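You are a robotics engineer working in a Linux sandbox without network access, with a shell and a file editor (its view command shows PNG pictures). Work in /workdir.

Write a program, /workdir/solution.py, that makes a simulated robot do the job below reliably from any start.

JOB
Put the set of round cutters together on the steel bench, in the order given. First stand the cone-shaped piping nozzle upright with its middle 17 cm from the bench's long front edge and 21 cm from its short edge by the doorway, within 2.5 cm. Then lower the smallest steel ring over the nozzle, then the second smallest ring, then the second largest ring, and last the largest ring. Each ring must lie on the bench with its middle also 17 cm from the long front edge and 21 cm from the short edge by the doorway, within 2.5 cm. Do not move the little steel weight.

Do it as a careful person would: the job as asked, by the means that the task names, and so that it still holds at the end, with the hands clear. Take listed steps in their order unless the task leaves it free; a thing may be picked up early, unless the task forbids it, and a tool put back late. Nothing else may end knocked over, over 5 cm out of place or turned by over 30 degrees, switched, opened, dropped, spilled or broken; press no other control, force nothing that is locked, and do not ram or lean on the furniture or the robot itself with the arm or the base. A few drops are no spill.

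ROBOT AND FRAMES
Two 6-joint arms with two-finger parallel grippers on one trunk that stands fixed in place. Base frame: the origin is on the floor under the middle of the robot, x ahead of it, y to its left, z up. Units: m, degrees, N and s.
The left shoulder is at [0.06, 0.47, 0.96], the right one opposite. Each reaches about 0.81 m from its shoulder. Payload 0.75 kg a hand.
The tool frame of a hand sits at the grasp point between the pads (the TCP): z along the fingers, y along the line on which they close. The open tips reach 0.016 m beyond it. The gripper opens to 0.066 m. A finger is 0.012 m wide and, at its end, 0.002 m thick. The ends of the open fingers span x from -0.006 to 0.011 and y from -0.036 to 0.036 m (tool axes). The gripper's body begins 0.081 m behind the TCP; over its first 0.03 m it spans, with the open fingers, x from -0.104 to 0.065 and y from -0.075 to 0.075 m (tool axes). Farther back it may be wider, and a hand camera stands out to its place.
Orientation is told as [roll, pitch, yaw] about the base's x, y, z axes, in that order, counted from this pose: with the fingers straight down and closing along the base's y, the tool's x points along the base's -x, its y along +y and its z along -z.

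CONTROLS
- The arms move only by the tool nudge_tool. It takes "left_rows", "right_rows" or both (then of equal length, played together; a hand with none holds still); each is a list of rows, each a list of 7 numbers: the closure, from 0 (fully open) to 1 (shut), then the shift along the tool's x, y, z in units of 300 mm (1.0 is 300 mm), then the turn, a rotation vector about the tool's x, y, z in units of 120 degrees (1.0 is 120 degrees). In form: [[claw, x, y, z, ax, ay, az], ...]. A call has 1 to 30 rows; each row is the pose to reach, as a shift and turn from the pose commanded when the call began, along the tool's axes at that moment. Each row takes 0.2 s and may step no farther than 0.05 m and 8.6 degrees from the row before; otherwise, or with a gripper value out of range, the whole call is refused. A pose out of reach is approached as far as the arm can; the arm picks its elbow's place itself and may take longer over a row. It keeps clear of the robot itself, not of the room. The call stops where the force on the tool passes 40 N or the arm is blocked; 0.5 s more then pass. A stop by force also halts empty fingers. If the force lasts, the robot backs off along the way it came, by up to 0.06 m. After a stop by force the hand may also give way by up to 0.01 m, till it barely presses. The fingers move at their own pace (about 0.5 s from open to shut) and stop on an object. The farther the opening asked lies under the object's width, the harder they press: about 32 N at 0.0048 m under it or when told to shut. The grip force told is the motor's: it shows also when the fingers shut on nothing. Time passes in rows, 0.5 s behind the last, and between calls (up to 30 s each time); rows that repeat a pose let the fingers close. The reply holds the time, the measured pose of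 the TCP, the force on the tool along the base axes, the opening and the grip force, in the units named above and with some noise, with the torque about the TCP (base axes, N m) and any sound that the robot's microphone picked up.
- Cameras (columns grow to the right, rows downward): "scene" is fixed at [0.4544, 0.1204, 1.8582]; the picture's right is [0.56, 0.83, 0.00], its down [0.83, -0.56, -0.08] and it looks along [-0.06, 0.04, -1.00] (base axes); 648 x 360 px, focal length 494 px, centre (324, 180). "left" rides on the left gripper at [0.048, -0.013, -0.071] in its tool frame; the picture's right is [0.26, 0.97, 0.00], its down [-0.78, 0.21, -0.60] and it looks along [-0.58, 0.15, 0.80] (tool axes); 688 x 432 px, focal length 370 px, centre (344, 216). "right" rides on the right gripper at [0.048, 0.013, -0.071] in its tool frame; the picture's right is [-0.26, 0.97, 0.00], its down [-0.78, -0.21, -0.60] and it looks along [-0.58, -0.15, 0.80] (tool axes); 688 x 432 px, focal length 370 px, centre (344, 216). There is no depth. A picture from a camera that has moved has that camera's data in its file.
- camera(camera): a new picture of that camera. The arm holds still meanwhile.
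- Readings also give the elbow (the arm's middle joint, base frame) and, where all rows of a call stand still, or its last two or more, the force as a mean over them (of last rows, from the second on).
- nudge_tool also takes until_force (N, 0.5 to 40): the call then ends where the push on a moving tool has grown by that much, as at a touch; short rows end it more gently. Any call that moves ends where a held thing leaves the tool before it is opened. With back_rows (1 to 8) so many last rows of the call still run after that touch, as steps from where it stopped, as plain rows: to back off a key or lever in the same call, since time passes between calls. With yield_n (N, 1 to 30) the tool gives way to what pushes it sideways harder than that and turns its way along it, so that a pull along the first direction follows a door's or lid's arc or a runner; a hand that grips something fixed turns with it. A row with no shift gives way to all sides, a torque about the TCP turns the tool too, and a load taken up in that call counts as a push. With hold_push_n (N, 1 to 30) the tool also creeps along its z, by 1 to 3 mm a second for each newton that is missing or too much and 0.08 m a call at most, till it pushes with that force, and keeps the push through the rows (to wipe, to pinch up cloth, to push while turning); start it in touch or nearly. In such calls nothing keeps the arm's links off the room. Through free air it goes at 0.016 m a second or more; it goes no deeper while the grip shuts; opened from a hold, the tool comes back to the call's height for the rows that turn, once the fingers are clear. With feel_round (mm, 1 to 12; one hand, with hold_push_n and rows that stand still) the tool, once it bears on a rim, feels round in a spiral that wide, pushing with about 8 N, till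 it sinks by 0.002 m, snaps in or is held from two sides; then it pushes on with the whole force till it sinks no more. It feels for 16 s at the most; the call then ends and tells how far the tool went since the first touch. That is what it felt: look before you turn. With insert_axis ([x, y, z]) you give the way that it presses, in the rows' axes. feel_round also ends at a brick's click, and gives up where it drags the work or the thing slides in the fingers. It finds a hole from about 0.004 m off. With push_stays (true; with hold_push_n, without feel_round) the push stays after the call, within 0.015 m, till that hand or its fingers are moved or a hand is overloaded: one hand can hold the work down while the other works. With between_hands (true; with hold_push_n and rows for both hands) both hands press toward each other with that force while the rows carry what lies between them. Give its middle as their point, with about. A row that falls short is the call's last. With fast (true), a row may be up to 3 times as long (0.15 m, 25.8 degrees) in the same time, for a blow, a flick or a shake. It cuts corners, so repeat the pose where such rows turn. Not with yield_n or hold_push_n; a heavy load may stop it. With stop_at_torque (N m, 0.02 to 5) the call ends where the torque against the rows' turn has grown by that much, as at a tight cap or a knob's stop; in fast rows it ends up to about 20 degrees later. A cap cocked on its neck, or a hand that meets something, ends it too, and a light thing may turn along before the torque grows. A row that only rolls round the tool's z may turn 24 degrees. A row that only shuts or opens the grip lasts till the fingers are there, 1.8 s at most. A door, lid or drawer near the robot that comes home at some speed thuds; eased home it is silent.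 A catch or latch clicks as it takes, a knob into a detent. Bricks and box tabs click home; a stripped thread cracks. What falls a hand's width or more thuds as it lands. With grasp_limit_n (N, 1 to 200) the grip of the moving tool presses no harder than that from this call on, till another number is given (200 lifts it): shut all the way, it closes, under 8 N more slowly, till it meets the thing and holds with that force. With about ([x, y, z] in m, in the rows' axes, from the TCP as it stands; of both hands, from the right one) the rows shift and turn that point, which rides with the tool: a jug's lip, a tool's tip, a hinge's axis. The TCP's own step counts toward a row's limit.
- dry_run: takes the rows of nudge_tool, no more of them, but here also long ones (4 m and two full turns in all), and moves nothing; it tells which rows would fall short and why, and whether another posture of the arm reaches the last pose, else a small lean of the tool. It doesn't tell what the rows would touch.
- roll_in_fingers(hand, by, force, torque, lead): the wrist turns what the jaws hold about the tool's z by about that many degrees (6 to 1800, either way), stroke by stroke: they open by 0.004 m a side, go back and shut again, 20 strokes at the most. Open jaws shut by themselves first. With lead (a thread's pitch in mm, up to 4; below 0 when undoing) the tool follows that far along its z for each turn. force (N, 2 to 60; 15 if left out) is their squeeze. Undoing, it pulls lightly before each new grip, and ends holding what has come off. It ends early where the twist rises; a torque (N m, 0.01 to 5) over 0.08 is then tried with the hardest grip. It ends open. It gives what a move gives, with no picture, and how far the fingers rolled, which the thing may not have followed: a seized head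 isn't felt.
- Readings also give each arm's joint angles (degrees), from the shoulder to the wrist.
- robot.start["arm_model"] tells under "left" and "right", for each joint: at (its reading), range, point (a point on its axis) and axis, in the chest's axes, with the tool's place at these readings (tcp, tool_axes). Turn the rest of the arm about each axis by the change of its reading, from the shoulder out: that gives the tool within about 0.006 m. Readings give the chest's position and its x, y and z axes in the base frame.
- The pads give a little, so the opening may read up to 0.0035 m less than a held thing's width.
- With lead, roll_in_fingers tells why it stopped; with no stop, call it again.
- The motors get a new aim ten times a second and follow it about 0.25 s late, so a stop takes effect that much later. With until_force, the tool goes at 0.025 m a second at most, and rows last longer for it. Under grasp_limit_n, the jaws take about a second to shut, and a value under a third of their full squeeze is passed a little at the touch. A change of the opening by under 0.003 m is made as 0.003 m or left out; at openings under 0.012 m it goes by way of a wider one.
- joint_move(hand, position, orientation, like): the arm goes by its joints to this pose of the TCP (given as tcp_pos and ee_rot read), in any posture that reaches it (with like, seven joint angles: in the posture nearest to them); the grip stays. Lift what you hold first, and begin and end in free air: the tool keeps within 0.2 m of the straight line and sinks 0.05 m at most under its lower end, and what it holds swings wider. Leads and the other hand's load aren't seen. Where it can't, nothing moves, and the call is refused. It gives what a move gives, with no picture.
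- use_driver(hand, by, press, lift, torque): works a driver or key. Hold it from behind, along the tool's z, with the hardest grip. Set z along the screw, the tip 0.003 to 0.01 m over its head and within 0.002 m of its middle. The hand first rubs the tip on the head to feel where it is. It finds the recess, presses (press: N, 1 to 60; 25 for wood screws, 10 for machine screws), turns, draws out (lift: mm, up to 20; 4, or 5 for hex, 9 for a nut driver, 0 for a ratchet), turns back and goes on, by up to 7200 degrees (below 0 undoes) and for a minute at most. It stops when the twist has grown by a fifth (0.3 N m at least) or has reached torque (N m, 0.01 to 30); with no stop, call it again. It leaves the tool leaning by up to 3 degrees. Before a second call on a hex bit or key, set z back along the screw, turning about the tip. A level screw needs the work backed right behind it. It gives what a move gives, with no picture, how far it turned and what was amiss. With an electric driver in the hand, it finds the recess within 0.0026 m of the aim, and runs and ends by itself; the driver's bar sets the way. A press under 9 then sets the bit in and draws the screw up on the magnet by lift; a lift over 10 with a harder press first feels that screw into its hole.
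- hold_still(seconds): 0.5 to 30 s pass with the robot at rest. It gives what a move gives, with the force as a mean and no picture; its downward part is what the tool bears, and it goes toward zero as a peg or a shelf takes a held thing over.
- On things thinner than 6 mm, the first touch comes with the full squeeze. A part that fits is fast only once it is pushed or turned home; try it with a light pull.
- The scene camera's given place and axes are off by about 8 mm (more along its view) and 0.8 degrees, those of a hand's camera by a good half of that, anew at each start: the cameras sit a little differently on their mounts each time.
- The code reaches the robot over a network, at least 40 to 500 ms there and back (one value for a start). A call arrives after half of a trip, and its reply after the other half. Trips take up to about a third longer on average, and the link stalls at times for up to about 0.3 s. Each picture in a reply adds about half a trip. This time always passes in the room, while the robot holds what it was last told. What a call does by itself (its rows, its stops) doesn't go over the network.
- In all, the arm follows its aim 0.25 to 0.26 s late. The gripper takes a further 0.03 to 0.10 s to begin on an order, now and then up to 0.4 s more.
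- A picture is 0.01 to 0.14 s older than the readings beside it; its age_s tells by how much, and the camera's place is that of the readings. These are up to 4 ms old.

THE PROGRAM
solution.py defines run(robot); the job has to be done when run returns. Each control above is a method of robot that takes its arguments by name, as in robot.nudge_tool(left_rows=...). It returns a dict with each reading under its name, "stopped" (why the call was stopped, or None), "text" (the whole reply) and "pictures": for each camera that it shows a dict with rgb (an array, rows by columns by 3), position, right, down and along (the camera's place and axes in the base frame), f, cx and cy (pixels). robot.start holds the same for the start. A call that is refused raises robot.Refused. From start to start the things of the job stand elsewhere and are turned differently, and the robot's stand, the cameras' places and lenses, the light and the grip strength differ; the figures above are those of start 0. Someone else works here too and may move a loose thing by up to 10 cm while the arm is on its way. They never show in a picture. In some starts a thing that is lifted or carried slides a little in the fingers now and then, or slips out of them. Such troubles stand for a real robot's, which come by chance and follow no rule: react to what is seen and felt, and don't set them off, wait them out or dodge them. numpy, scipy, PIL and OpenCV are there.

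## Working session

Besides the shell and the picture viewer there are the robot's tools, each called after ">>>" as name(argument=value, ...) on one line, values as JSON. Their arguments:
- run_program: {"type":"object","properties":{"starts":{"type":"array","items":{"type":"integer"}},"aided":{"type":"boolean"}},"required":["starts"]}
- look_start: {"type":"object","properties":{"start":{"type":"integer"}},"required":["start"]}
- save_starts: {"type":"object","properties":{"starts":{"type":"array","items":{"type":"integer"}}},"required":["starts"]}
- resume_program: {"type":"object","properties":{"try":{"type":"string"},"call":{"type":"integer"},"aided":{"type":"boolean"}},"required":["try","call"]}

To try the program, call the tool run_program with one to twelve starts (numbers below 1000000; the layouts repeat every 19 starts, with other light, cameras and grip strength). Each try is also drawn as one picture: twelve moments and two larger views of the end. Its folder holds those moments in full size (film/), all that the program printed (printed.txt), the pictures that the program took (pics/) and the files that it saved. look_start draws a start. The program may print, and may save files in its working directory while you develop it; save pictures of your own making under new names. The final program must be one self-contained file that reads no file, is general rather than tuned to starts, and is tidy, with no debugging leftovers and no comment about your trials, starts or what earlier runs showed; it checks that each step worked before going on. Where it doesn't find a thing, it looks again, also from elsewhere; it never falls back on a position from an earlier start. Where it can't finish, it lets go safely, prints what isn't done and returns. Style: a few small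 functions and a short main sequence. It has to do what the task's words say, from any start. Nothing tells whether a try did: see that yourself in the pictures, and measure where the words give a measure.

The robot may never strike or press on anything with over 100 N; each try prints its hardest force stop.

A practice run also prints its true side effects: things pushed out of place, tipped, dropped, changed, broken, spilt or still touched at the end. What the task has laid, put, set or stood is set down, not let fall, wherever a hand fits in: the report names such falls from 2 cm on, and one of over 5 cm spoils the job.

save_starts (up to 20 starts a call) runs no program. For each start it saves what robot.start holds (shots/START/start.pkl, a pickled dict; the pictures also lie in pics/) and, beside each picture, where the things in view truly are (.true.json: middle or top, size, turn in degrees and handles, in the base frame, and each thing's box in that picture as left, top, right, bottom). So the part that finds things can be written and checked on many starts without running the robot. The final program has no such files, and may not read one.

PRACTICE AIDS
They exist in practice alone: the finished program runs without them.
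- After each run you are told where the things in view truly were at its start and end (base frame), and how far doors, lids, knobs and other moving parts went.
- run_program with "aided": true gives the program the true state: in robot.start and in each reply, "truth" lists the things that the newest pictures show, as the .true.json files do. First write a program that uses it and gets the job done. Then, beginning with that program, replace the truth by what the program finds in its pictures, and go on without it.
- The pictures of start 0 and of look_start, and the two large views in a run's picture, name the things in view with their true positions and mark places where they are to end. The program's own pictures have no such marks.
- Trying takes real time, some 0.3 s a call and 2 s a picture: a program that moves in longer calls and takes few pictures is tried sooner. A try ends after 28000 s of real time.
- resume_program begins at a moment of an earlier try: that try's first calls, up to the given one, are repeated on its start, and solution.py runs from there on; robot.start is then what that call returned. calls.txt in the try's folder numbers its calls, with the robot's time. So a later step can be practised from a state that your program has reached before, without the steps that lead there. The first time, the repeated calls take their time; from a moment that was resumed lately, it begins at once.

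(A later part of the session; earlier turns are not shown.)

>>> run_program(starts=[90,93,85,91])

```text
start 90: the program ran to its end; ended at 1322 s after 317 calls; force stops 0; side effects: bench bowl was pushed out of place; picture: runs/046_start90/film.png
truly, at the start (base frame, m): star piping nozzle middle [0.693, 0.102, 0.921], turned 112.0 degrees; main bench top [1.07, -0.25, 0.9], turned -90.0 degrees; pastry ring middle [0.662, -0.124, 0.915], turned -73.0 degrees; pastry ring middle [0.437, -0.015, 0.915], turned -164.0 degrees; pastry ring middle [0.42, -0.11, 0.915], turned -90.0 degrees; pastry ring middle [0.33, -0.067, 0.915], turned 5.0 degrees; bench scraper middle [0.481, -0.216, 0.911], turned -100.0 degrees; dome bonbon mould middle [0.49, -0.42, 0.912], turned 180.0 degrees
truly, at the end (base frame, m): star piping nozzle middle [0.51, -0.026, 0.921], turned 157.0 degrees; main bench top [1.07, -0.25, 0.9], turned -90.0 degrees; pastry ring middle [0.56, -0.126, 0.915], turned -10.0 degrees; pastry ring middle [0.437, -0.015, 0.915], turned -164.0 degrees; pastry ring middle [0.419, -0.111, 0.915], turned -89.0 degrees; pastry ring middle [0.33, -0.067, 0.915], turned 5.0 degrees; dome bonbon mould middle [0.49, -0.42, 0.912], turned 180.0 degrees; bench scraper middle [0.481, -0.216, 0.911], turned -100.0 degrees; rubber spatula middle [0.557, -0.569, 0.906], turned -176.0 degrees
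truly, parts that move: probe thermometer power key slides from 0 (shut) to 4 (open) mm: -0 at the start, -0 to -0 on the way, -0 at the end; bench scale tare button slides from 0 (shut) to 2 (open) mm: -0 at the start, -0 to -0 on the way, -0 at the end
#3 PLAN nozzle l +50/0 s5.4 ASIDE
#24 PLAN nozzle r +55/0 s7.6
#26 Trouble: the cameras differ on the place of the nozzle; looking again
#28 PLAN nozzle r +50/0 s5.1
#53 PLAN nozzle r +50/0 s7.2
#74 PLAN 44 mm  r -40/0 s15.1
#79 Trouble: the 44 mm ring is not where it seemed to be
#82 Trouble: the 44 mm ring is out of reach
#83 PLAN 44 mm  r +35/0 s4.4 ASIDE
#85 PLAN 44 mm  l +40/0 s5.6 ASIDE
#89 Trouble: the 44 mm ring is not where it seemed to be
#92 PLAN 44 mm  l +40/0 s5.6 ASIDE
#96 Trouble: the 44 mm ring is not where it seemed to be
#98 PLAN 44 mm  r -30/0 s10.5
#103 Trouble: the 44 mm ring is not where it seemed to be
#107 PLAN 44 mm  l +55/0 s6.1 ASIDE
#109 PLAN 44 mm  r -40/0 s24.0
#134 THREAD 44 True [ -0.6   0.  -22.4]
#145 PLAN 54 mm  l -40/0 s3.0
#158 Trouble: something is in the way of the left hand
#160 PLAN 54 mm  l -40/0 s3.4
#174 Trouble: something is in the way of the left hand
#176 Trouble: the 54 mm ring is out of reach
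#178 PLAN 54 mm  r -40/0 s6.5
#180 Trouble: the 54 mm ring is not where it seemed to be
#183 PLAN 54 mm  r +55/0 s19.9 ASIDE
#187 Trouble: the 54 mm ring is not where it seemed to be
#190 PLAN 54 mm  l -40/0 s4.2
#203 Trouble: something is in the way of the left hand
#205 Trouble: the 54 mm ring is out of reach
#207 PLAN 54 mm  r -40/0 s6.5
#209 Trouble: the 54 mm ring is not where it seemed to be
#212 PLAN 54 mm  r +55/0 s20.3 ASIDE
#216 Trouble: the 54 mm ring is not where it seemed to be
#219 PLAN 54 mm  r -30/0 s4.7
#224 Trouble: the 54 mm ring is not where it seemed to be
#228 PLAN 54 mm  r +35/0 s6.5 ASIDE
#230 PLAN 54 mm  r +40/0 s2.7 ASIDE
#251 PLAN 54 mm  r -30/0 s3.7
#254 PLAN 54 mm  r -30/0 s3.9
#260 Trouble: the 44 mm ring is not in its place
#264 PLAN 44 mm  r -30/0 s5.9
#269 Trouble: the 44 mm ring is not where it seemed to be
#273 PLAN 44 mm  r +35/0 s3.0 ASIDE
#275 PLAN 44 mm  l -35/0 s10.6
#280 Trouble: the 44 mm ring is not where it seemed to be
#284 PLAN 44 mm  l -35/0 s10.6
#289 Trouble: the 44 mm ring is not where it seemed to be
#292 Trouble: the 44 mm ring is out of reach
#294 PLAN 44 mm  r -40/0 s9.0
#298 Trouble: the 44 mm ring is not where it seemed to be
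#301 PLAN 44 mm  r +55/0 s22.3 ASIDE
#305 Trouble: the 44 mm ring is not where it seemed to be
#308 Trouble: the 44 mm ring is out of reach
#310 PLAN 44 mm  l -40/0 s9.8
#315 Trouble: the 44 mm ring is not where it seemed to be
#317 Not done. Not seen in place: 54 mm ring, 64 mm ring, 74 mm ring.
#317 real 3463 pics 63

start 93: the program ran to its end; ended at 402 s after 171 calls; force stops 0; side effects: none; picture: runs/046_start93/film.png
truly, at the start (base frame, m): star piping nozzle middle [0.499, 0.256, 0.921], turned -15.0 degrees; pastry ring middle [0.63, 0.264, 0.915], turned -166.0 degrees; pastry ring middle [0.402, 0.134, 0.915], turned -15.0 degrees; pastry ring middle [0.465, 0.059, 0.915], turned -45.0 degrees; pastry ring middle [0.373, 0.029, 0.915], turned 149.0 degrees; bench scraper middle [0.582, 0.027, 0.911], turned -55.0 degrees
truly, at the end (base frame, m): star piping nozzle middle [0.525, 0.132, 0.921], turned -14.0 degrees; pastry ring middle [0.529, 0.129, 0.915], turned 174.0 degrees; pastry ring middle [0.528, 0.129, 0.915], turned -27.0 degrees; pastry ring middle [0.528, 0.129, 0.915], turned -38.0 degrees; pastry ring middle [0.527, 0.129, 0.915], turned 163.0 degrees
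#3 PLAN nozzle l +20/0 s0.4
#26 PLAN 44 mm  l -35/0 s2.0
#51 THREAD 44 True [ -0.   -0.7 -18.2]
#64 PLAN 54 mm  l -25/0 s1.1
#89 THREAD 54 True [  0.8  -0.3 -19. ]
#99 PLAN 64 mm  l -25/1 s1.5
#125 THREAD 64 True [  0.3  -0.2 -15.9]
#133 PLAN 74 mm  l -25/1 s1.0
#158 THREAD 74 True [ -0.8   0.5 -15.4]
#171 Done.
#171 real 1098 pics 36

start 85: the program ran to its end; ended at 331 s after 160 calls; force stops 0; side effects: none; picture: runs/046_start85/film.png
truly, at the start (base frame, m): star piping nozzle middle [0.535, -0.154, 0.921], turned 167.0 degrees; main bench top [0.97, -0.45, 0.9], turned -90.0 degrees; pastry ring middle [0.594, -0.215, 0.915], turned 175.0 degrees; pastry ring middle [0.339, -0.135, 0.915], turned 174.0 degrees; pastry ring middle [0.32, -0.237, 0.915], turned -90.0 degrees; pastry ring middle [0.231, -0.17, 0.915], turned -84.0 degrees; bench scraper middle [0.381, -0.343, 0.911], turned -100.0 degrees; dome bonbon mould middle [0.39, -0.547, 0.912], turned -180.0 degrees; mixing bowl middle [0.59, -0.397, 0.938], turned -180.0 degrees; rubber spatula middle [0.457, -0.696, 0.906], turned -176.0 degrees; pastry brush middle [0.28, -0.783, 1.325], turned 90.0 degrees
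truly, at the end (base frame, m): star piping nozzle middle [0.416, -0.217, 0.921], turned 166.0 degrees; pastry ring middle [0.417, -0.214, 0.915], turned 145.0 degrees; pastry ring middle [0.417, -0.215, 0.915], turned 173.0 degrees; pastry ring middle [0.417, -0.214, 0.915], turned -92.0 degrees; pastry ring middle [0.417, -0.214, 0.915], turned -86.0 degrees; bench scraper middle [0.381, -0.343, 0.911], turned -100.0 degrees; dome bonbon mould middle [0.39, -0.547, 0.912], turned -180.0 degrees; rubber spatula middle [0.457, -0.696, 0.906], turned -176.0 degrees; mixing bowl middle [0.59, -0.397, 0.938], turned -180.0 degrees; pastry brush middle [0.28, -0.783, 1.325], turned 90.0 degrees; turner middle [0.48, -0.782, 1.266], turned 90.0 degrees
#3 PLAN nozzle r +20/0 s0.4
#23 PLAN 44 mm  r -25/0 s1.4
#48 THREAD 44 True [  0.1   0.6 -18.8]
#60 PLAN 54 mm  r -10/0 s0.1
#85 THREAD 54 True [ -0.2  -0.3 -20.4]
#95 PLAN 64 mm  r -10/-1 s0.1
#119 THREAD 64 True [  0.7   0.7 -18. ]
#126 PLAN 74 mm  r -10/-1 s0.1
#150 THREAD 74 True [ -0.1   0.3 -16.9]
#160 Done.
#160 real 975 pics 36

start 91: the program ran to its end; ended at 421 s after 197 calls; force stops 0; side effects: none; picture: runs/046_start91/film.png
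truly, at the start (base frame, m): star piping nozzle middle [0.407, 0.465, 0.921], turned -124.0 degrees; pastry ring middle [0.586, 0.428, 0.915], turned -63.0 degrees; pastry ring middle [0.464, 0.17, 0.915], turned 0.0 degrees; pastry ring middle [0.584, 0.17, 0.915], turned 0.0 degrees; pastry ring middle [0.524, 0.105, 0.915], turned 0.0 degrees; test weight middle [0.514, 0.5, 0.913], turned 0.0 degrees
truly, at the end (base frame, m): star piping nozzle middle [0.476, 0.264, 0.921], turned -123.0 degrees; pastry ring middle [0.475, 0.264, 0.915], turned -56.0 degrees; pastry ring middle [0.474, 0.266, 0.915], turned -26.0 degrees; pastry ring middle [0.475, 0.266, 0.915], turned 47.0 degrees; pastry ring middle [0.475, 0.266, 0.915], turned 28.0 degrees; test weight middle [0.514, 0.5, 0.913], turned 0.0 degrees
#3 PLAN nozzle l +0/0 s0.0
#24 PLAN 44 mm  l -15/0 s0.5
#48 THREAD 44 True [ -0.2  -0.2 -17.7]
#60 PLAN 54 mm  l -10/0 s0.4
#88 THREAD 54 True [ -0.4   0.2 -20. ]
#98 PLAN 64 mm  l -35/1 s2.2
#126 THREAD 64 False [ -1.4  -0.5 -17. ]
#138 THREAD 64 True [  0.   -0.1 -13.5]
#146 PLAN 74 mm  l -25/1 s1.0
#171 THREAD 74 False [ 2.2 -1.5 -0.2]
#184 THREAD 74 True [  0.   -0.6 -17.9]
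#197 Done.
#197 real 1177 pics 41
```

View /workdir/runs/046_start90/film.png

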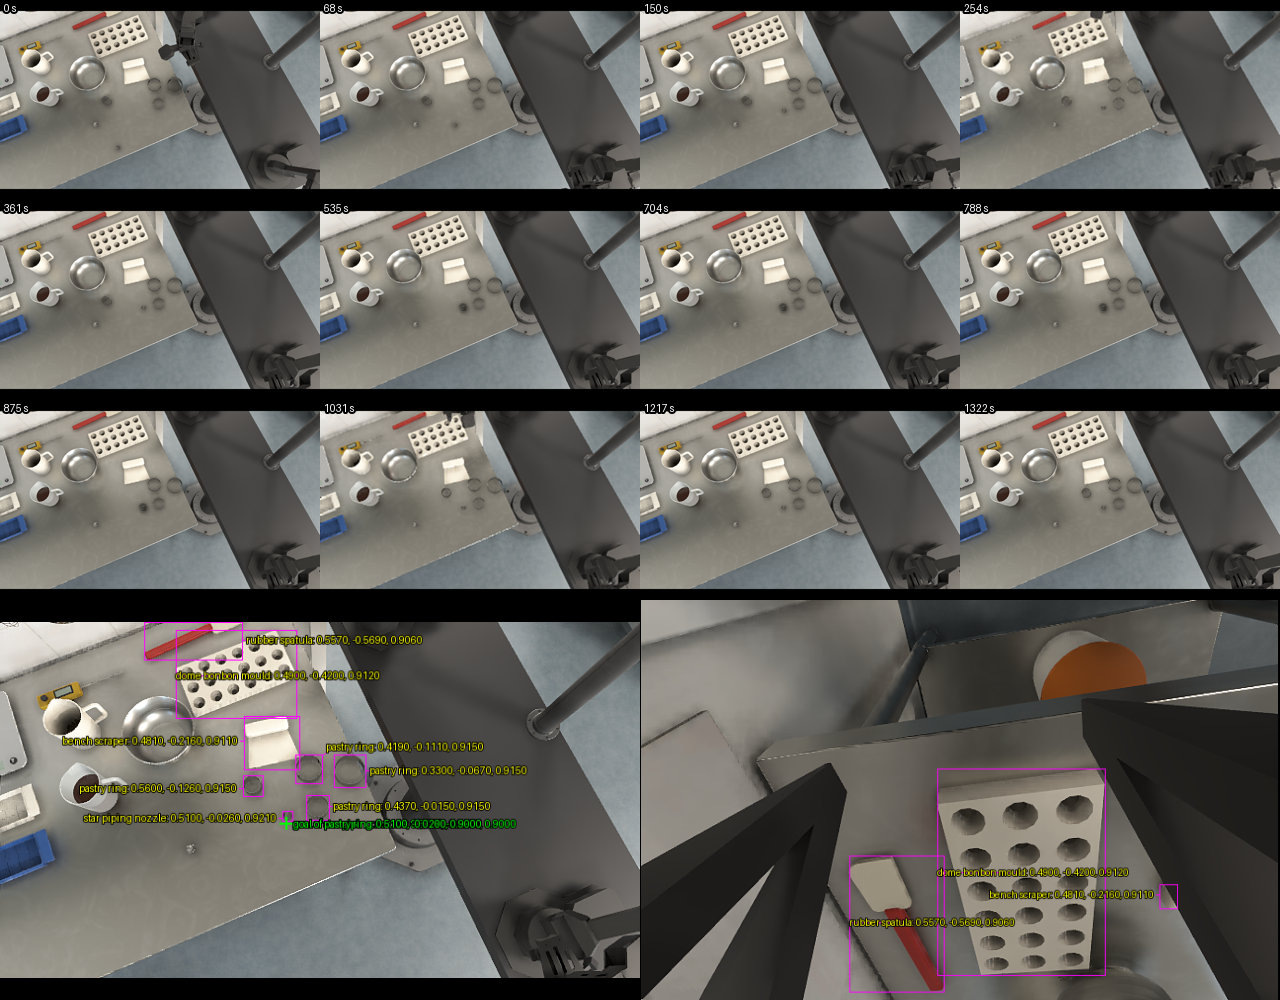

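```bash
cd /workdir; grep -vE "is_false_nozzle" runs/046_start90/log.txt | cut -c1-190 | sed -n 1,210p
```

```text
   joint_move left None [5.5, -32.1, 0.0, 114.2, 0.1, 98.8, -0.4]
   joint_move right None [6.0, -32.6, 0.0, 114.4, -0.1, 99.0, 0.1]
SURVEY goal [501.  -36.3] nest off [0. 0.] {'64': [410, -118], '54': [428, -24], '74': [322, -76], '44': [650, -132]} [[680, 90], [736, -50]] new [] t 39 call 3
PLAN nozzle l +50/0 s5.4 ASIDE
    [680.  90. 900.] [566.  26.] offset [0. 0. 0.] twist [0. 0. 0.]
 #4 l inspect z85 err [-1.9 -0.4 -6.1] 0.5 F [-18  -1   1] o66.0
   pic0 nozzle sup 0.67 share 1.00 d [15.3 12.6 -4.9] [ 1.2  1.8 22.3] lean 2 inspect
 #7 l take z57 err [-1.4 -0.2  0. ] 0.4 F [-26  -1  -2] o42.0
 #8 l take z47 err [ 0.6  0.2 -0.2] 0.3 F [-28   0  -3] o42.0
   pic1 nozzle sup 0.64 share 1.00 d [-3.4  1.  -1. ] [ 0.8 -0.  -1. ] lean 1 <lambda>
   pic1 nozzle sup 0.61 share 1.00 d [ 4.2 -2.9 -5.5] [ 1.1  0.6 -1.3] lean 1 <lambda>
   pic1 nozzle sup 0.64 share 1.00 d [-3.4  1.  -1. ] [ 0.8 -0.  -1. ] lean 1 sight_again
 #10 l take z27 err [-1.2  0.7 -1.1] 0.4 F [-33   0  -2] o42.0
 #12 l take z66 err [-0.7  0.6  0.9] 0.1 F [-33   0  -5] o18.5
 #13 l set_down z67 err [0.7 0.4 5.2] 0.4 F [28 -1  0] o18.5
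   pic2 nozzle sup 0.76 share 0.89 d [-0.3  0.3 -0.1] [-0.4 -0.5  0.6] lean 1 check
   pic2 nozzle sup 0.76 share 0.89 d [-0.3  0.3 -0.1] [-0.5 -0.7  0.6] lean 1 check
 #15 l set_down z43 err [ 0.1 -0.6  0.9] 0.2 F [-5  1  3] o18.5
 #16 l sink z39 err [-0.6  0.3  0.3] 0.2 F [2 0 6] o18.5
 #17 l sink z34 err [ 0.2  0.1 -0.6] 0.3 F [2 0 6] o18.5
 #18 l sink z29 err [-0.6 -1.7 -0.7] 0.3 F [ 0 -1  6] o18.5
 #19 l sink z23 err [ 0.1 -0.4  4.3] 0.4 F [-19   0   4] o18.5
 #21 l let_go z59 err [1.7 1.9 5.1] 1.0 F [23  0 -1] o41.5
 #23 l park z190 err [-1.6 -1.6 -0.3] 0.5 F [ 9 -2  3] o66.0
SURVEY goal [501.  -36.3] nest off [0. 0.] {'64': [410, -118], '74': [322, -76], '54': [428, -24], '44': [650, -132]} [[570, 24], [736, -50]] new [[566, 28]] t 223 call 24
PLAN nozzle r +55/0 s7.6
    [570.  24. 900.] [501.  -36.3] offset [18.2 11.5 -1.1] twist [0. 0. 0.]
 #25 r inspect z84 err [-1.7 -1.  -7.5] 0.9 F [-19   2   0] o66.0
   pic3 nozzle sup 0.64 share 0.66 d [-23.5   7.5 -21.2] [-5.7 -2.2 26.1] lean 6 inspect
Trouble: the cameras differ on the place of the nozzle; looking again
 #27 r park z190 err [-2.   0.5  2.3] 0.8 F [8 2 4] o66.0
SURVEY goal [501.  -36.3] nest off [0. 0.] {'64': [410, -118], '74': [322, -76], '54': [428, -24], '44': [650, -132]} [[570, 24], [736, -50]] new [[566, 28]] t 277 call 28
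PLAN nozzle r +50/0 s5.1
    [570.  24. 900.] [501.  -36.3] offset [-10.9  27.3 -15.5] twist [ 6.  -0.7  0. ]
 #29 r inspect z69 err [-1.1  0.3 -4.9] 0.7 F [-19  -1   1] o66.0
   pic4 nozzle sup 0.67 share 1.00 d [10.5  2.3  5.3] [-1.6  0.9 24.8] lean 2 inspect
 #32 r take z50 err [ 0.5 -0.6 -2.9] 0.4 F [-27  -2  -2] o42.0
 #33 r take z41 err [-0.4 -0.1 -0.2] 0.4 F [-29  -1  -1] o42.0
   pic5 nozzle sup 0.67 share 1.00 d [ 4.4 -5.9 -1.2] [-0.6  0.7  0.9] lean 1 <lambda>
   pic5 nozzle sup 0.67 share 1.00 d [10.7  0.1 -5.8] [-0.6  0.7  1.1] lean 1 <lambda>
   pic5 nozzle sup 0.67 share 1.00 d [ 4.4 -5.9 -1.2] [-0.6  0.7  0.9] lean 1 sight_again
 #35 r take z20 err [-1.7  1.2 -1.2] 0.4 F [-33   1  -3] o42.0
 #36 r take z20 err [-0.2  0.   0.3] 0.1 F [-32   0  -1] o42.0
 #38 r take z61 err [-0.7  0.9 -3.2] 0.4 F [-30   1  -4] o16.8
 #39 r set_down z62 err [-1.5  1.   4.2] 0.5 F [ 8 -1 -5] o16.8
   pic6 nozzle sup 0.68 share 0.87 d [ 2.9 -0.5 -0.2] [ 0.  -0.5 -2.4] lean 2 check
   pic6 nozzle sup 0.68 share 0.87 d [ 3.  -0.5 -0.2] [-0.2 -0.6 -2.3] lean 2 check
 #41 r set_down z38 err [ 0.7 -1.1  2.3] 0.6 F [ 6 -1  6] o16.8
 #42 r sink z36 err [ 0.8 -0.7 -1. ] 0.1 F [ 5 -1  6] o16.8
 #43 r sink z30 err [-0.6 -1.  -3.6] 0.3 F [ 7 -2  4] o16.8
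 #44 r sink z21 err [-0.9 -0.2  0.9] 0.2 F [ 6 -1  5] o16.8
 #45 r sink z17 err [-1.1  0.4 -3.3] 0.5 F [-19   4   1] o16.8
 #46 r sink z9 err [2.  0.1 1.4] 0.4 F [ 7 -3  6] o16.8
 #47 r sink z5 err [1.8 1.  3.5] 1.2 F [11 -2  6] o17.0
 #49 r let_go z34 err [ 0.3 -0.1  2.6] 0.5 F [27 -5 -1] o42.3
 #51 r park z190 err [-1.7 -1.6  3.6] 1.0 F [8 2 6] o66.0
SURVEY goal [501.  -36.3] nest off [ 1.  14.3] {'64': [410, -118], '74': [322, -76], '54': [428, -24], '44': [650, -132]} [[736, -50]] new [] t 445 call 52
SURVEY goal [501.  -36.3] nest off [0. 0.] {'64': [410, -118], '74': [322, -76], '54': [428, -24], '44': [650, -132]} [[502, -22], [736, -50]] new [[504, -20]] t 469 call 53
PLAN nozzle r +50/0 s7.2
    [502. -22. 900.] [501.  -36.3] offset [ 0.3 31.8 -7.5] twist [ 6.8 -2.3  0. ]
 #54 r inspect z78 err [-1.2 -0.7 -5.6] 0.8 F [-20   3  -1] o66.0
   pic7 nozzle sup 0.69 share 0.94 d [ -3.1 -11.9 -11.5] [-1.   0.4 22.8] lean 1 inspect
 #57 r take z40 err [-0.3 -2.9 -1.6] 0.6 F [-21   4  -1] o42.0
 #58 r take z31 err [-0.1  0.7 -0. ] 0.5 F [-20   4  -1] o42.0
   pic8 nozzle sup 0.59 share 1.00 d [ 2.4 -0.7  0.3] [-0.4  0.  -1.5] lean 0 <lambda>
   pic8 nozzle sup 0.60 share 1.00 d [ 3.3  6.8 -3.7] [-0.2 -0.  -2. ] lean 0 <lambda>
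   pic8 nozzle sup 0.59 share 1.00 d [ 2.4 -0.7  0.3] [-0.4  0.  -1.5] lean 0 sight_again
 #60 r take z12 err [ 0.8 -1.  -0.9] 0.4 F [-23   2   0] o42.0
 #62 r take z51 err [-0.5  0.4 -0.4] 0.4 F [-1  1 -8] o17.0
 #63 r set_down z51 err [ 1.2 -0.7  3.4] 0.6 F [28 -4  1] o17.0
   pic9 nozzle sup 0.78 share 0.92 d [ 4.8 -0.9 -0.4] [ 1.   0.1 -0.6] lean 1 check
   pic9 nozzle sup 0.78 share 0.92 d [ 4.8 -0.9 -0.4] [ 1.2  0.  -0.6] lean 1 check
 #65 r set_down z27 err [-0.8 -0.8 -0.2] 0.2 F [ 4 -1  5] o17.0
 #66 r sink z22 err [-1.   0.7 -0.9] 0.2 F [ 4 -2  5] o17.0
 #67 r sink z16 err [-0.2  0.6 -1.6] 0.3 F [-3  0  3] o17.0
 #68 r sink z10 err [1.6 0.1 1.9] 0.6 F [ 6 -2  7] o17.0
 #69 r sink z7 err [1.3 0.3 4.8] 0.7 F [ 7 -1  7] o17.0
 #71 r let_go z37 err [-0.4 -0.2  1.5] 0.2 F [23 -4 -2] o42.0
 #73 r park z190 err [-1.8  1.1  3.2] 0.7 F [9 3 6] o66.0
SURVEY goal [501.  -36.3] nest off [-1.   0.3] {'64': [410, -118], '74': [322, -76], '54': [428, -24], '44': [650, -132]} [[736, -50]] new [] t 599 call 74
PLAN 44 mm  r -40/0 s15.1
    [ 650. -132.  900.] [500. -36.] offset [ -2.4  21.4 -17.6] twist [ 7.4 -3.1  0. ]
 #76 r inspect z86 err [-0.1 -0.4 -7.7] 0.8 F [-27  -3  -4] o66.0
   pic10 44 mm ring sup 0.69 share 0.95 d [17.3  2.7 24.3] [ 1.7 -2.7 -0. ] lean 3 inspect
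   pic10 44 mm ring sup 0.70 share 0.95 d [23.8  2.8 14.9] [  1.7 -27.7  -0.8] lean 3 seek
   pic10 44 mm ring sup 0.71 share 0.97 d [20.5  8.2 15.1] [ 23.3 -15.    0.6] lean 3 seek
   pic10 44 mm ring sup 0.69 share 0.95 d [17.4  9.1 15. ] [26.7 -2.6  1.2] lean 3 seek
   pic10 44 mm ring sup 0.69 share 0.95 d [20.6 -2.7 15.1] [-19.9 -15.   -1.4] lean 3 seek
   pic10 44 mm ring sup 0.68 share 0.95 d [22.9 -0.3 15. ] [-10.7 -24.1  -1.3] lean 3 seek
 #78 r inspect z124 err [ 0.4 -1.2 -1. ] 0.4 F [-24  -2  -5] o66.0
   pic11 44 mm ring sup 0.68 share 1.00 d [18.7  3.3 25.5] [ 1.7 -2.6 -0. ] lean 3 inspect
   pic11 44 mm ring sup 0.66 share 1.00 d [25.1  3.2 16.1] [  1.4 -27.6  -0.7] lean 3 seek
   pic11 44 mm ring sup 0.67 share 1.00 d [24.2  6.4 16.2] [ 13.9 -24.3   0.1] lean 3 seek
   pic11 44 mm ring sup 0.67 share 1.00 d [21.9  8.7 16.1] [ 23.2 -15.    0.7] lean 3 seek
   pic11 44 mm ring sup 0.69 share 1.00 d [18.6  9.6 16.3] [26.5 -2.4  1.1] lean 3 seek
   pic11 44 mm ring sup 0.67 share 1.00 d [15.6  8.7 16.3] [23.   9.8  1.4] lean 3 seek
   pic11 44 mm ring sup 0.69 share 1.00 d [21.9 -2.2 16.1] [-20.2 -15.   -1.3] lean 3 seek
   pic11 44 mm ring sup 0.68 share 1.00 d [24.2  0.  16.3] [-11.  -24.2  -1.2] lean 3 seek
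Trouble: the 44 mm ring is not where it seemed to be
 #81 r park z190 err [-0.5 -0.   2.4] 1.0 F [9 3 6] o66.0
SURVEY goal [501.  -36.3] nest off [-1.   0.3] {'64': [410, -118], '74': [322, -76], '54': [428, -24], '44': [650, -132]} [[736, -50]] new [] t 757 call 82
Trouble: the 44 mm ring is out of reach
SURVEY goal [501.  -36.3] nest off [-1.   0.3] {'64': [410, -118], '74': [322, -76], '54': [428, -24], '44': [650, -132]} [[736, -50]] new [] t 785 call 83
PLAN 44 mm  r +35/0 s4.4 ASIDE
    [501.  -36.3 900. ] [356.  26.] offset [ -2.4  21.4 -17.6] twist [ 7.4 -3.1  0. ]
 #84 r inspect z67 err [-0.3 -0.5 -4.4] 0.6 F [-21  -3  -2] o66.0
   pic12 44 mm ring sup 0.45 share 1.00 d [-6.3 20.7  5.2] [-0.5  2.6 -0. ] lean 3 inspect
   pic12 44 mm ring sup 0.46 share 1.00 d [-0.1  0.1  0.2] [ 0.3  0.9 -0. ] lean 4 is_false_ring
   pic12 54 mm ring sup 0.42 share 1.00 d [-4.4 -4.4  0.8] [ 5.3 -4.  -0.2] lean 5 is_false_ring
PLAN 44 mm  l +40/0 s5.6 ASIDE
    [498.2 -15.1 908.7] [506.  56.] offset [18.2 11.5 -1.1] twist [ 0.4 -2.1  0. ]
 #86 l inspect z84 err [-42.2   3.7  42.1] 2.0 F [-25   8   0] o64.3
   pic13 44 mm ring sup 0.58 share 0.27 d [-59.8 -17.8 -13.6] [-1.2 -0.8 -0. ] lean 1 inspect
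 #88 l inspect z107 err [-35.8  -4.7  50.2] 0.9 F [-4 -1  3] o66.0
   pic14 44 mm ring sup 0.00 share 0.00 d [-46.8 -31.3 -25.3] [ 2.2 -3.   0. ] lean 4 inspect
Trouble: the 44 mm ring is not where it seemed to be
 #90 l park z190 err [-39.5  19.1  47.5] 1.0 F [ 8 -1  6] o66.0
 #91 r park z190 err [-3.3  0.5  2.7] 0.6 F [7 2 2] o66.0
SURVEY goal [501.  -36.3] nest off [-1.   0.3] {'64': [410, -118], '74': [322, -76], '54': [428, -24], '44': [650, -132]} [[736, -50]] new [] t 930 call 92
PLAN 44 mm  l +40/0 s5.6 ASIDE
    [498.2 -15.1 908.7] [506.  56.] offset [18.2 11.5 -1.1] twist [ 0.4 -2.1  0. ]
 #93 l inspect z84 err [-37.  -11.7  36.9] 0.6 F [-14   0  -1] o66.0
   pic15 44 mm ring sup 0.59 share 0.44 d [-66.3 -16.3  -7.9] [ 0.5  0.3 -0. ] lean 1 inspect
 #95 l inspect z107 err [-36.3  -9.9  47.3] 0.4 F [-1  0  5] o66.0
   pic16 44 mm ring sup 0.65 share 0.28 d [-62.3 -17.9 -10. ] [-0.1  0.7  0. ] lean 1 inspect
Trouble: the 44 mm ring is not where it seemed to be
 #97 l park z190 err [-34.   19.7  44.6] 0.8 F [ 8 -1  4] o66.0
SURVEY goal [501.  -36.3] nest off [-1.   0.3] {'64': [410, -118], '74': [322, -76], '54': [428, -24], '44': [650, -132]} [[736, -50]] new [] t 1033 call 98
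PLAN 44 mm  r -30/0 s10.5
    [ 320. -306.  900.] [500. -36.] offset [ -2.4  21.4 -17.6] twist [ 5.7 -5.2  0. ]
 #100 r inspect z90 err [0.9 0.8 2.5] 0.4 F [1 1 6] o66.0
   pic17 44 mm ring sup 0.41 share 0.77 d [-45.5  37.   13.8] [ 2.6  0.9 -0. ] lean 3 inspect
 #102 r inspect z131 err [-0.6 -0.5 -0.4] 0.2 F [-9  0 -7] o66.0
   pic18 44 mm ring sup 0.35 share 0.85 d [-42.9  21.1  14.1] [-0.7  1.3  0. ] lean 1 inspect
Trouble: the 44 mm ring is not where it seemed to be
 #104 l park z190 err [-32.8  14.7  37.4] 1.0 F [-2  1  6] o66.0
 #106 r park z190 err [-1.4  0.4  2.2] 0.4 F [ 1  1 -6] o66.0
SURVEY goal [501.  -36.3] nest off [-1.   0.3] {'64': [410, -118], '74': [322, -76], '54': [428, -24], '44': [650, -132]} [[736, -50]] new [] t 1181 call 107
PLAN 44 mm  l +55/0 s6.1 ASIDE
    [578.2 -15.1 900. ] [506.  56.] offset [18.2 11.5 -1.1] twist [ 0.4 -2.1  0. ]
 #108 l inspect z84 err [-37.2  -9.7  36.8] 0.7 F [-16   0  -2] o66.0
   pic19 44 mm ring sup 0.00 share 0.00 d [-29.   12.8 -20.8] [1.8 0.9 0. ] lean 2 inspect
   pic19 44 mm ring sup 0.75 share 1.00 d [  67.6 -132.     6.3] [ 0.4 -1.  -0. ] lean 1 seek
   pic19 44 mm ring sup 0.74 share 1.00 d [  72.9 -128.6   -2.7] [ 12.5 -22.    0.1] lean 0 seek
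   pic19 44 mm ring sup 0.74 share 1.00 d [  69.9 -125.5   -1.9] [ 20.8 -13.8   0.7] lean 2 seek
   pic19 44 mm ring sup 0.71 share 1.00 d [  63.1 -120.1    0.7] [22.2 -2.2  1. ] lean 4 seek
   pic19 44 mm ring sup 0.71 share 1.00 d [  63.5 -125.3   -0.7] [18.6  9.3  0.5] lean 4 seek
   pic19 44 mm ring sup 0.72 share 1.00 d [  62.2 -128.2   -1.2] [10.2 17.9 -0.1] lean 4 seek
   pic19 44 mm ring sup 0.73 share 1.00 d [  61.5 -131.9   -1.2] [-2.3 21.5 -1.1] lean 4 seek
   pic19 44 mm ring sup 0.72 share 1.00 d [  60.1 -131.6   -1.6] [-10.8  20.    0.3] lean 2 seek
   pic19 44 mm ring sup 0.72 share 1.00 d [  62.7 -134.3   -1.7] [-20.4  11.   -0.3] lean 2 seek
   pic19 44 mm ring sup 0.75 share 1.00 d [ 0.5 -0.8 -0.2] [-0.  -0.2 -0. ] lean 1 is_false_ring
   pic19 54 mm ring sup 0.60 share 1.00 d [ 0.3 -0.1  0. ] [ 0.2 -0.2  0. ] lean 1 is_false_ring
PLAN 44 mm  r -40/0 s24.0
    [ 643.7 -148.   900. ] [500. -36.] offset [ -2.4  21.4 -17.6] twist [ 5.7 -5.2  0. ]
 #111 r inspect z86 err [-2.3  0.4 -7. ] 0.8 F [-25   0  -4] o66.0
   pic20 44 mm ring sup 0.67 share 0.91 d [20.1 17.  12.8] [ 1.1 -3.9  0. ] lean 4 inspect
   pic20 44 mm ring sup 0.67 share 0.91 d [0. 0. 0.] [ 0.  -0.1  0. ] lean 4 is_false_ring
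   pic20 54 mm ring sup 0.55 share 0.91 d [-1.6 -1.  -0.6] [-1.9  3.1 -0.1] lean 1 is_false_ring
 #113 r read_nest z95 err [-1.2 -1.4  2.7] 0.2 F [ 7 -2  7] o66.0
   pic21 nozzle sup 0.62 share 1.00 d [ 3.8 -5.6 -8.6] [ 0.1  0.4 15.3] lean 0 read_nest
 #116 r take z50 err [-1.3  3.4  3.3] 0.6 F [-22   1   0] o61.7
 #117 r take z39 err [ 1.9  2.2 -0. ] 0.2 F [-28   1  -2] o61.7
   pic22 44 mm ring sup 0.63 share 1.00 d [-0.2  2.  -0.1] [ 0.3 -0.2 -0. ] lean 0 sight_again
 #119 r take z16 err [-0.7 -0.6 -1.2] 0.4 F [-30   0  -2] o62.0
 #121 r take z54 err [-1.2  0.3 -0.3] 0.3 F [-3  0 -9] o42.5
 #122 r bring_over z64 err [-3.6 -0.5 -1.1] 0.6 F [-11   2   0] o42.5
   pic23 44 mm ring sup 0.65 share 0.89 d [-1.7  0.6  0.1] [-0.   0.2  0. ] lean 1 check
   pic23 44 mm ring sup 0.65 share 0.89 d [-1.7  0.6  0.1] [0.  0.2 0. ] lean 1 check
 #124 r bring_over z62 err [-2.2 -0.3 -4.4] 0.9 F [ 0 -1 -7] o42.5
   pic24 44 mm ring sup 0.68 share 0.87 d [0.3 0.5 0.3] [ 0.1 -0.2 -0. ] lean 1 check
   pic24 44 mm ring sup 0.68 share 0.87 d [0.3 0.4 0.3] [ 0.1 -0.2 -0. ] lean 1 check
   pic24 Nestno sup 0.60 share 1.00 d [ 0.   0.9 -3.3] [ 0.  -0.1  0. ] lean 0 follow_nest
      foot [-1.5 -2.5 13.1] askew 0.4 
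   pic24 nozzle sup 0.62 share 1.00 d [-0.1 -0.  -0.1] [-0.   0.   1.5] lean 0 follow_nest
      foot [-1.4 -2.5 13.2] askew 0.4 
 #126 r sink z52 err [ 0.4 -1.5  3.5] 0.6 F [25 -5  2] o42.5
   pic25 44 mm ring sup 0.69 share 0.89 d [-0.3 -0.2 -0.2] [-0.1  0.1 -0. ] lean 0 check
   pic25 44 mm ring sup 0.69 share 0.89 d [-0.3 -0.2 -0.2] [-0.1  0.1  0. ] lean 0 check
   pic25 Nestno sup 0.63 share 1.00 d [-0.5 -0.4 -0.9] [-0.5  0.2  0. ] lean 1 follow_nest
      foot [ 1.4 -1.1 12.5] askew 1.2 
   pic25 nozzle sup 0.64 share 1.00 d [-0.1 -0.  -0.1] [0.  0.  1.7] lean 1 follow_nest
      foot [ 1.4 -1.1 12.6] askew 1.2 
 #128 r sink z51 err [ 0.3  1.1 -0.5] 0.4 F [ 6 -3  6] o42.5
 #129 r sink z45 err [ 0.6 -0.4 -0.1] 0.3 F [ 7 -1  5] o42.5
 #130 r sink z40 err [-0.2 -0.8  0.3] 0.4 F [ 4 -1  4] o42.5
 #131 r sink z36 err [ 0.2 -1.  -2. ] 0.4 F [2 0 5] o42.5
 #132 r sink z29 err [ 1.4 -0.   0.1] 0.3 F [6 0 6] o42.5
 #133 r sink z24 err [-0.3  0.4 -2.8] 0.3 F [33 -5  0] o42.5
   pic26 44 mm ring sup 0.59 share 0.89 d [ 0.1 -0.3 -0. ] [-0.1  0.   0. ] lean 1 thread
THREAD 44 True [ -0.6   0.  -22.4]
 #135 r sink z16 err [-0.9  0.3 -2.4] 0.5 F [0 0 3] o42.5
 #136 r sink z8 err [-0.1 -0.8 -1.2] 0.2 F [9 0 5] o42.5
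 #137 r sink z2 err [2.1 0.3 4. ] 1.2 F [20 -5 13] o42.5
 #139 r let_go z39 err [-1.1 -0.6 -0.3] 0.5 F [25 -4 -3] o61.5
 #141 r confirm z86 err [-0.2 -0.8  0.5] 0.4 F [ 6 -2  7] o66.0
   pic27 Nest44 sup 0.73 share 1.00 d [1.5 0.9 1.1] [-0.2  0.7 -0. ] lean 1 seek_at_nest
   pic27 44 mm ring sup 0.74 share 1.00 d [1.4 0.9 1.2] [-0.3  0.9 -0. ] lean 1 seek_at_nest
   pic27 44 mm ring sup 0.72 share 1.00 d [ 6.9  4.  -7.9] [ 12.3 -20.7  -0.1] lean 1 seek_at_nest
   pic27 44 mm ring sup 0.73 share 1.00 d [ 4.6  6.3 -7.7] [ 21.3 -11.6  -0.3] lean 1 seek_at_nest
   pic27 44 mm ring sup 0.70 share 1.00 d [ 1.5  7.1 -7.6] [24.5  0.7 -0.3] lean 1 seek_at_nest
   pic27 44 mm ring sup 0.72 share 1.00 d [-1.7  6.3 -7.8] [21.4 13.3 -0.4] lean 1 seek_at_nest
   pic27 44 mm ring sup 0.72 share 1.00 d [-4.   3.9 -7.7] [12.2 22.3 -0.3] lean 1 seek_at_nest
   pic27 44 mm ring sup 0.72 share 1.00 d [-4.8  0.7 -7.6] [-0.3 25.8 -0.2] lean 1 seek_at_nest
   pic27 44 mm ring sup 0.66 share 0.88 d [-60.3   0.9  -2.4] [4.9 5.2 0. ] lean 7 seek_at_nest
 #143 l park z190 err [-37.4  17.   44.7] 0.4 F [ 4 -2 -6] o66.0
 #144 r park z190 err [-2.5 -1.   3.9] 0.9 F [8 2 5] o66.0
SURVEY goal [501.  -36.3] nest off [1.  2.3] {'64': [410, -118], '74': [322, -76], '54': [428, -24]} [[736, -50]] new [] t 1432 call 145
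PLAN 54 mm  l -40/0 s3.0
    [428. -24. 900.] [502. -34.] offset [18.2 11.5  4.3] twist [-0.5 -1.6  0. ]
```

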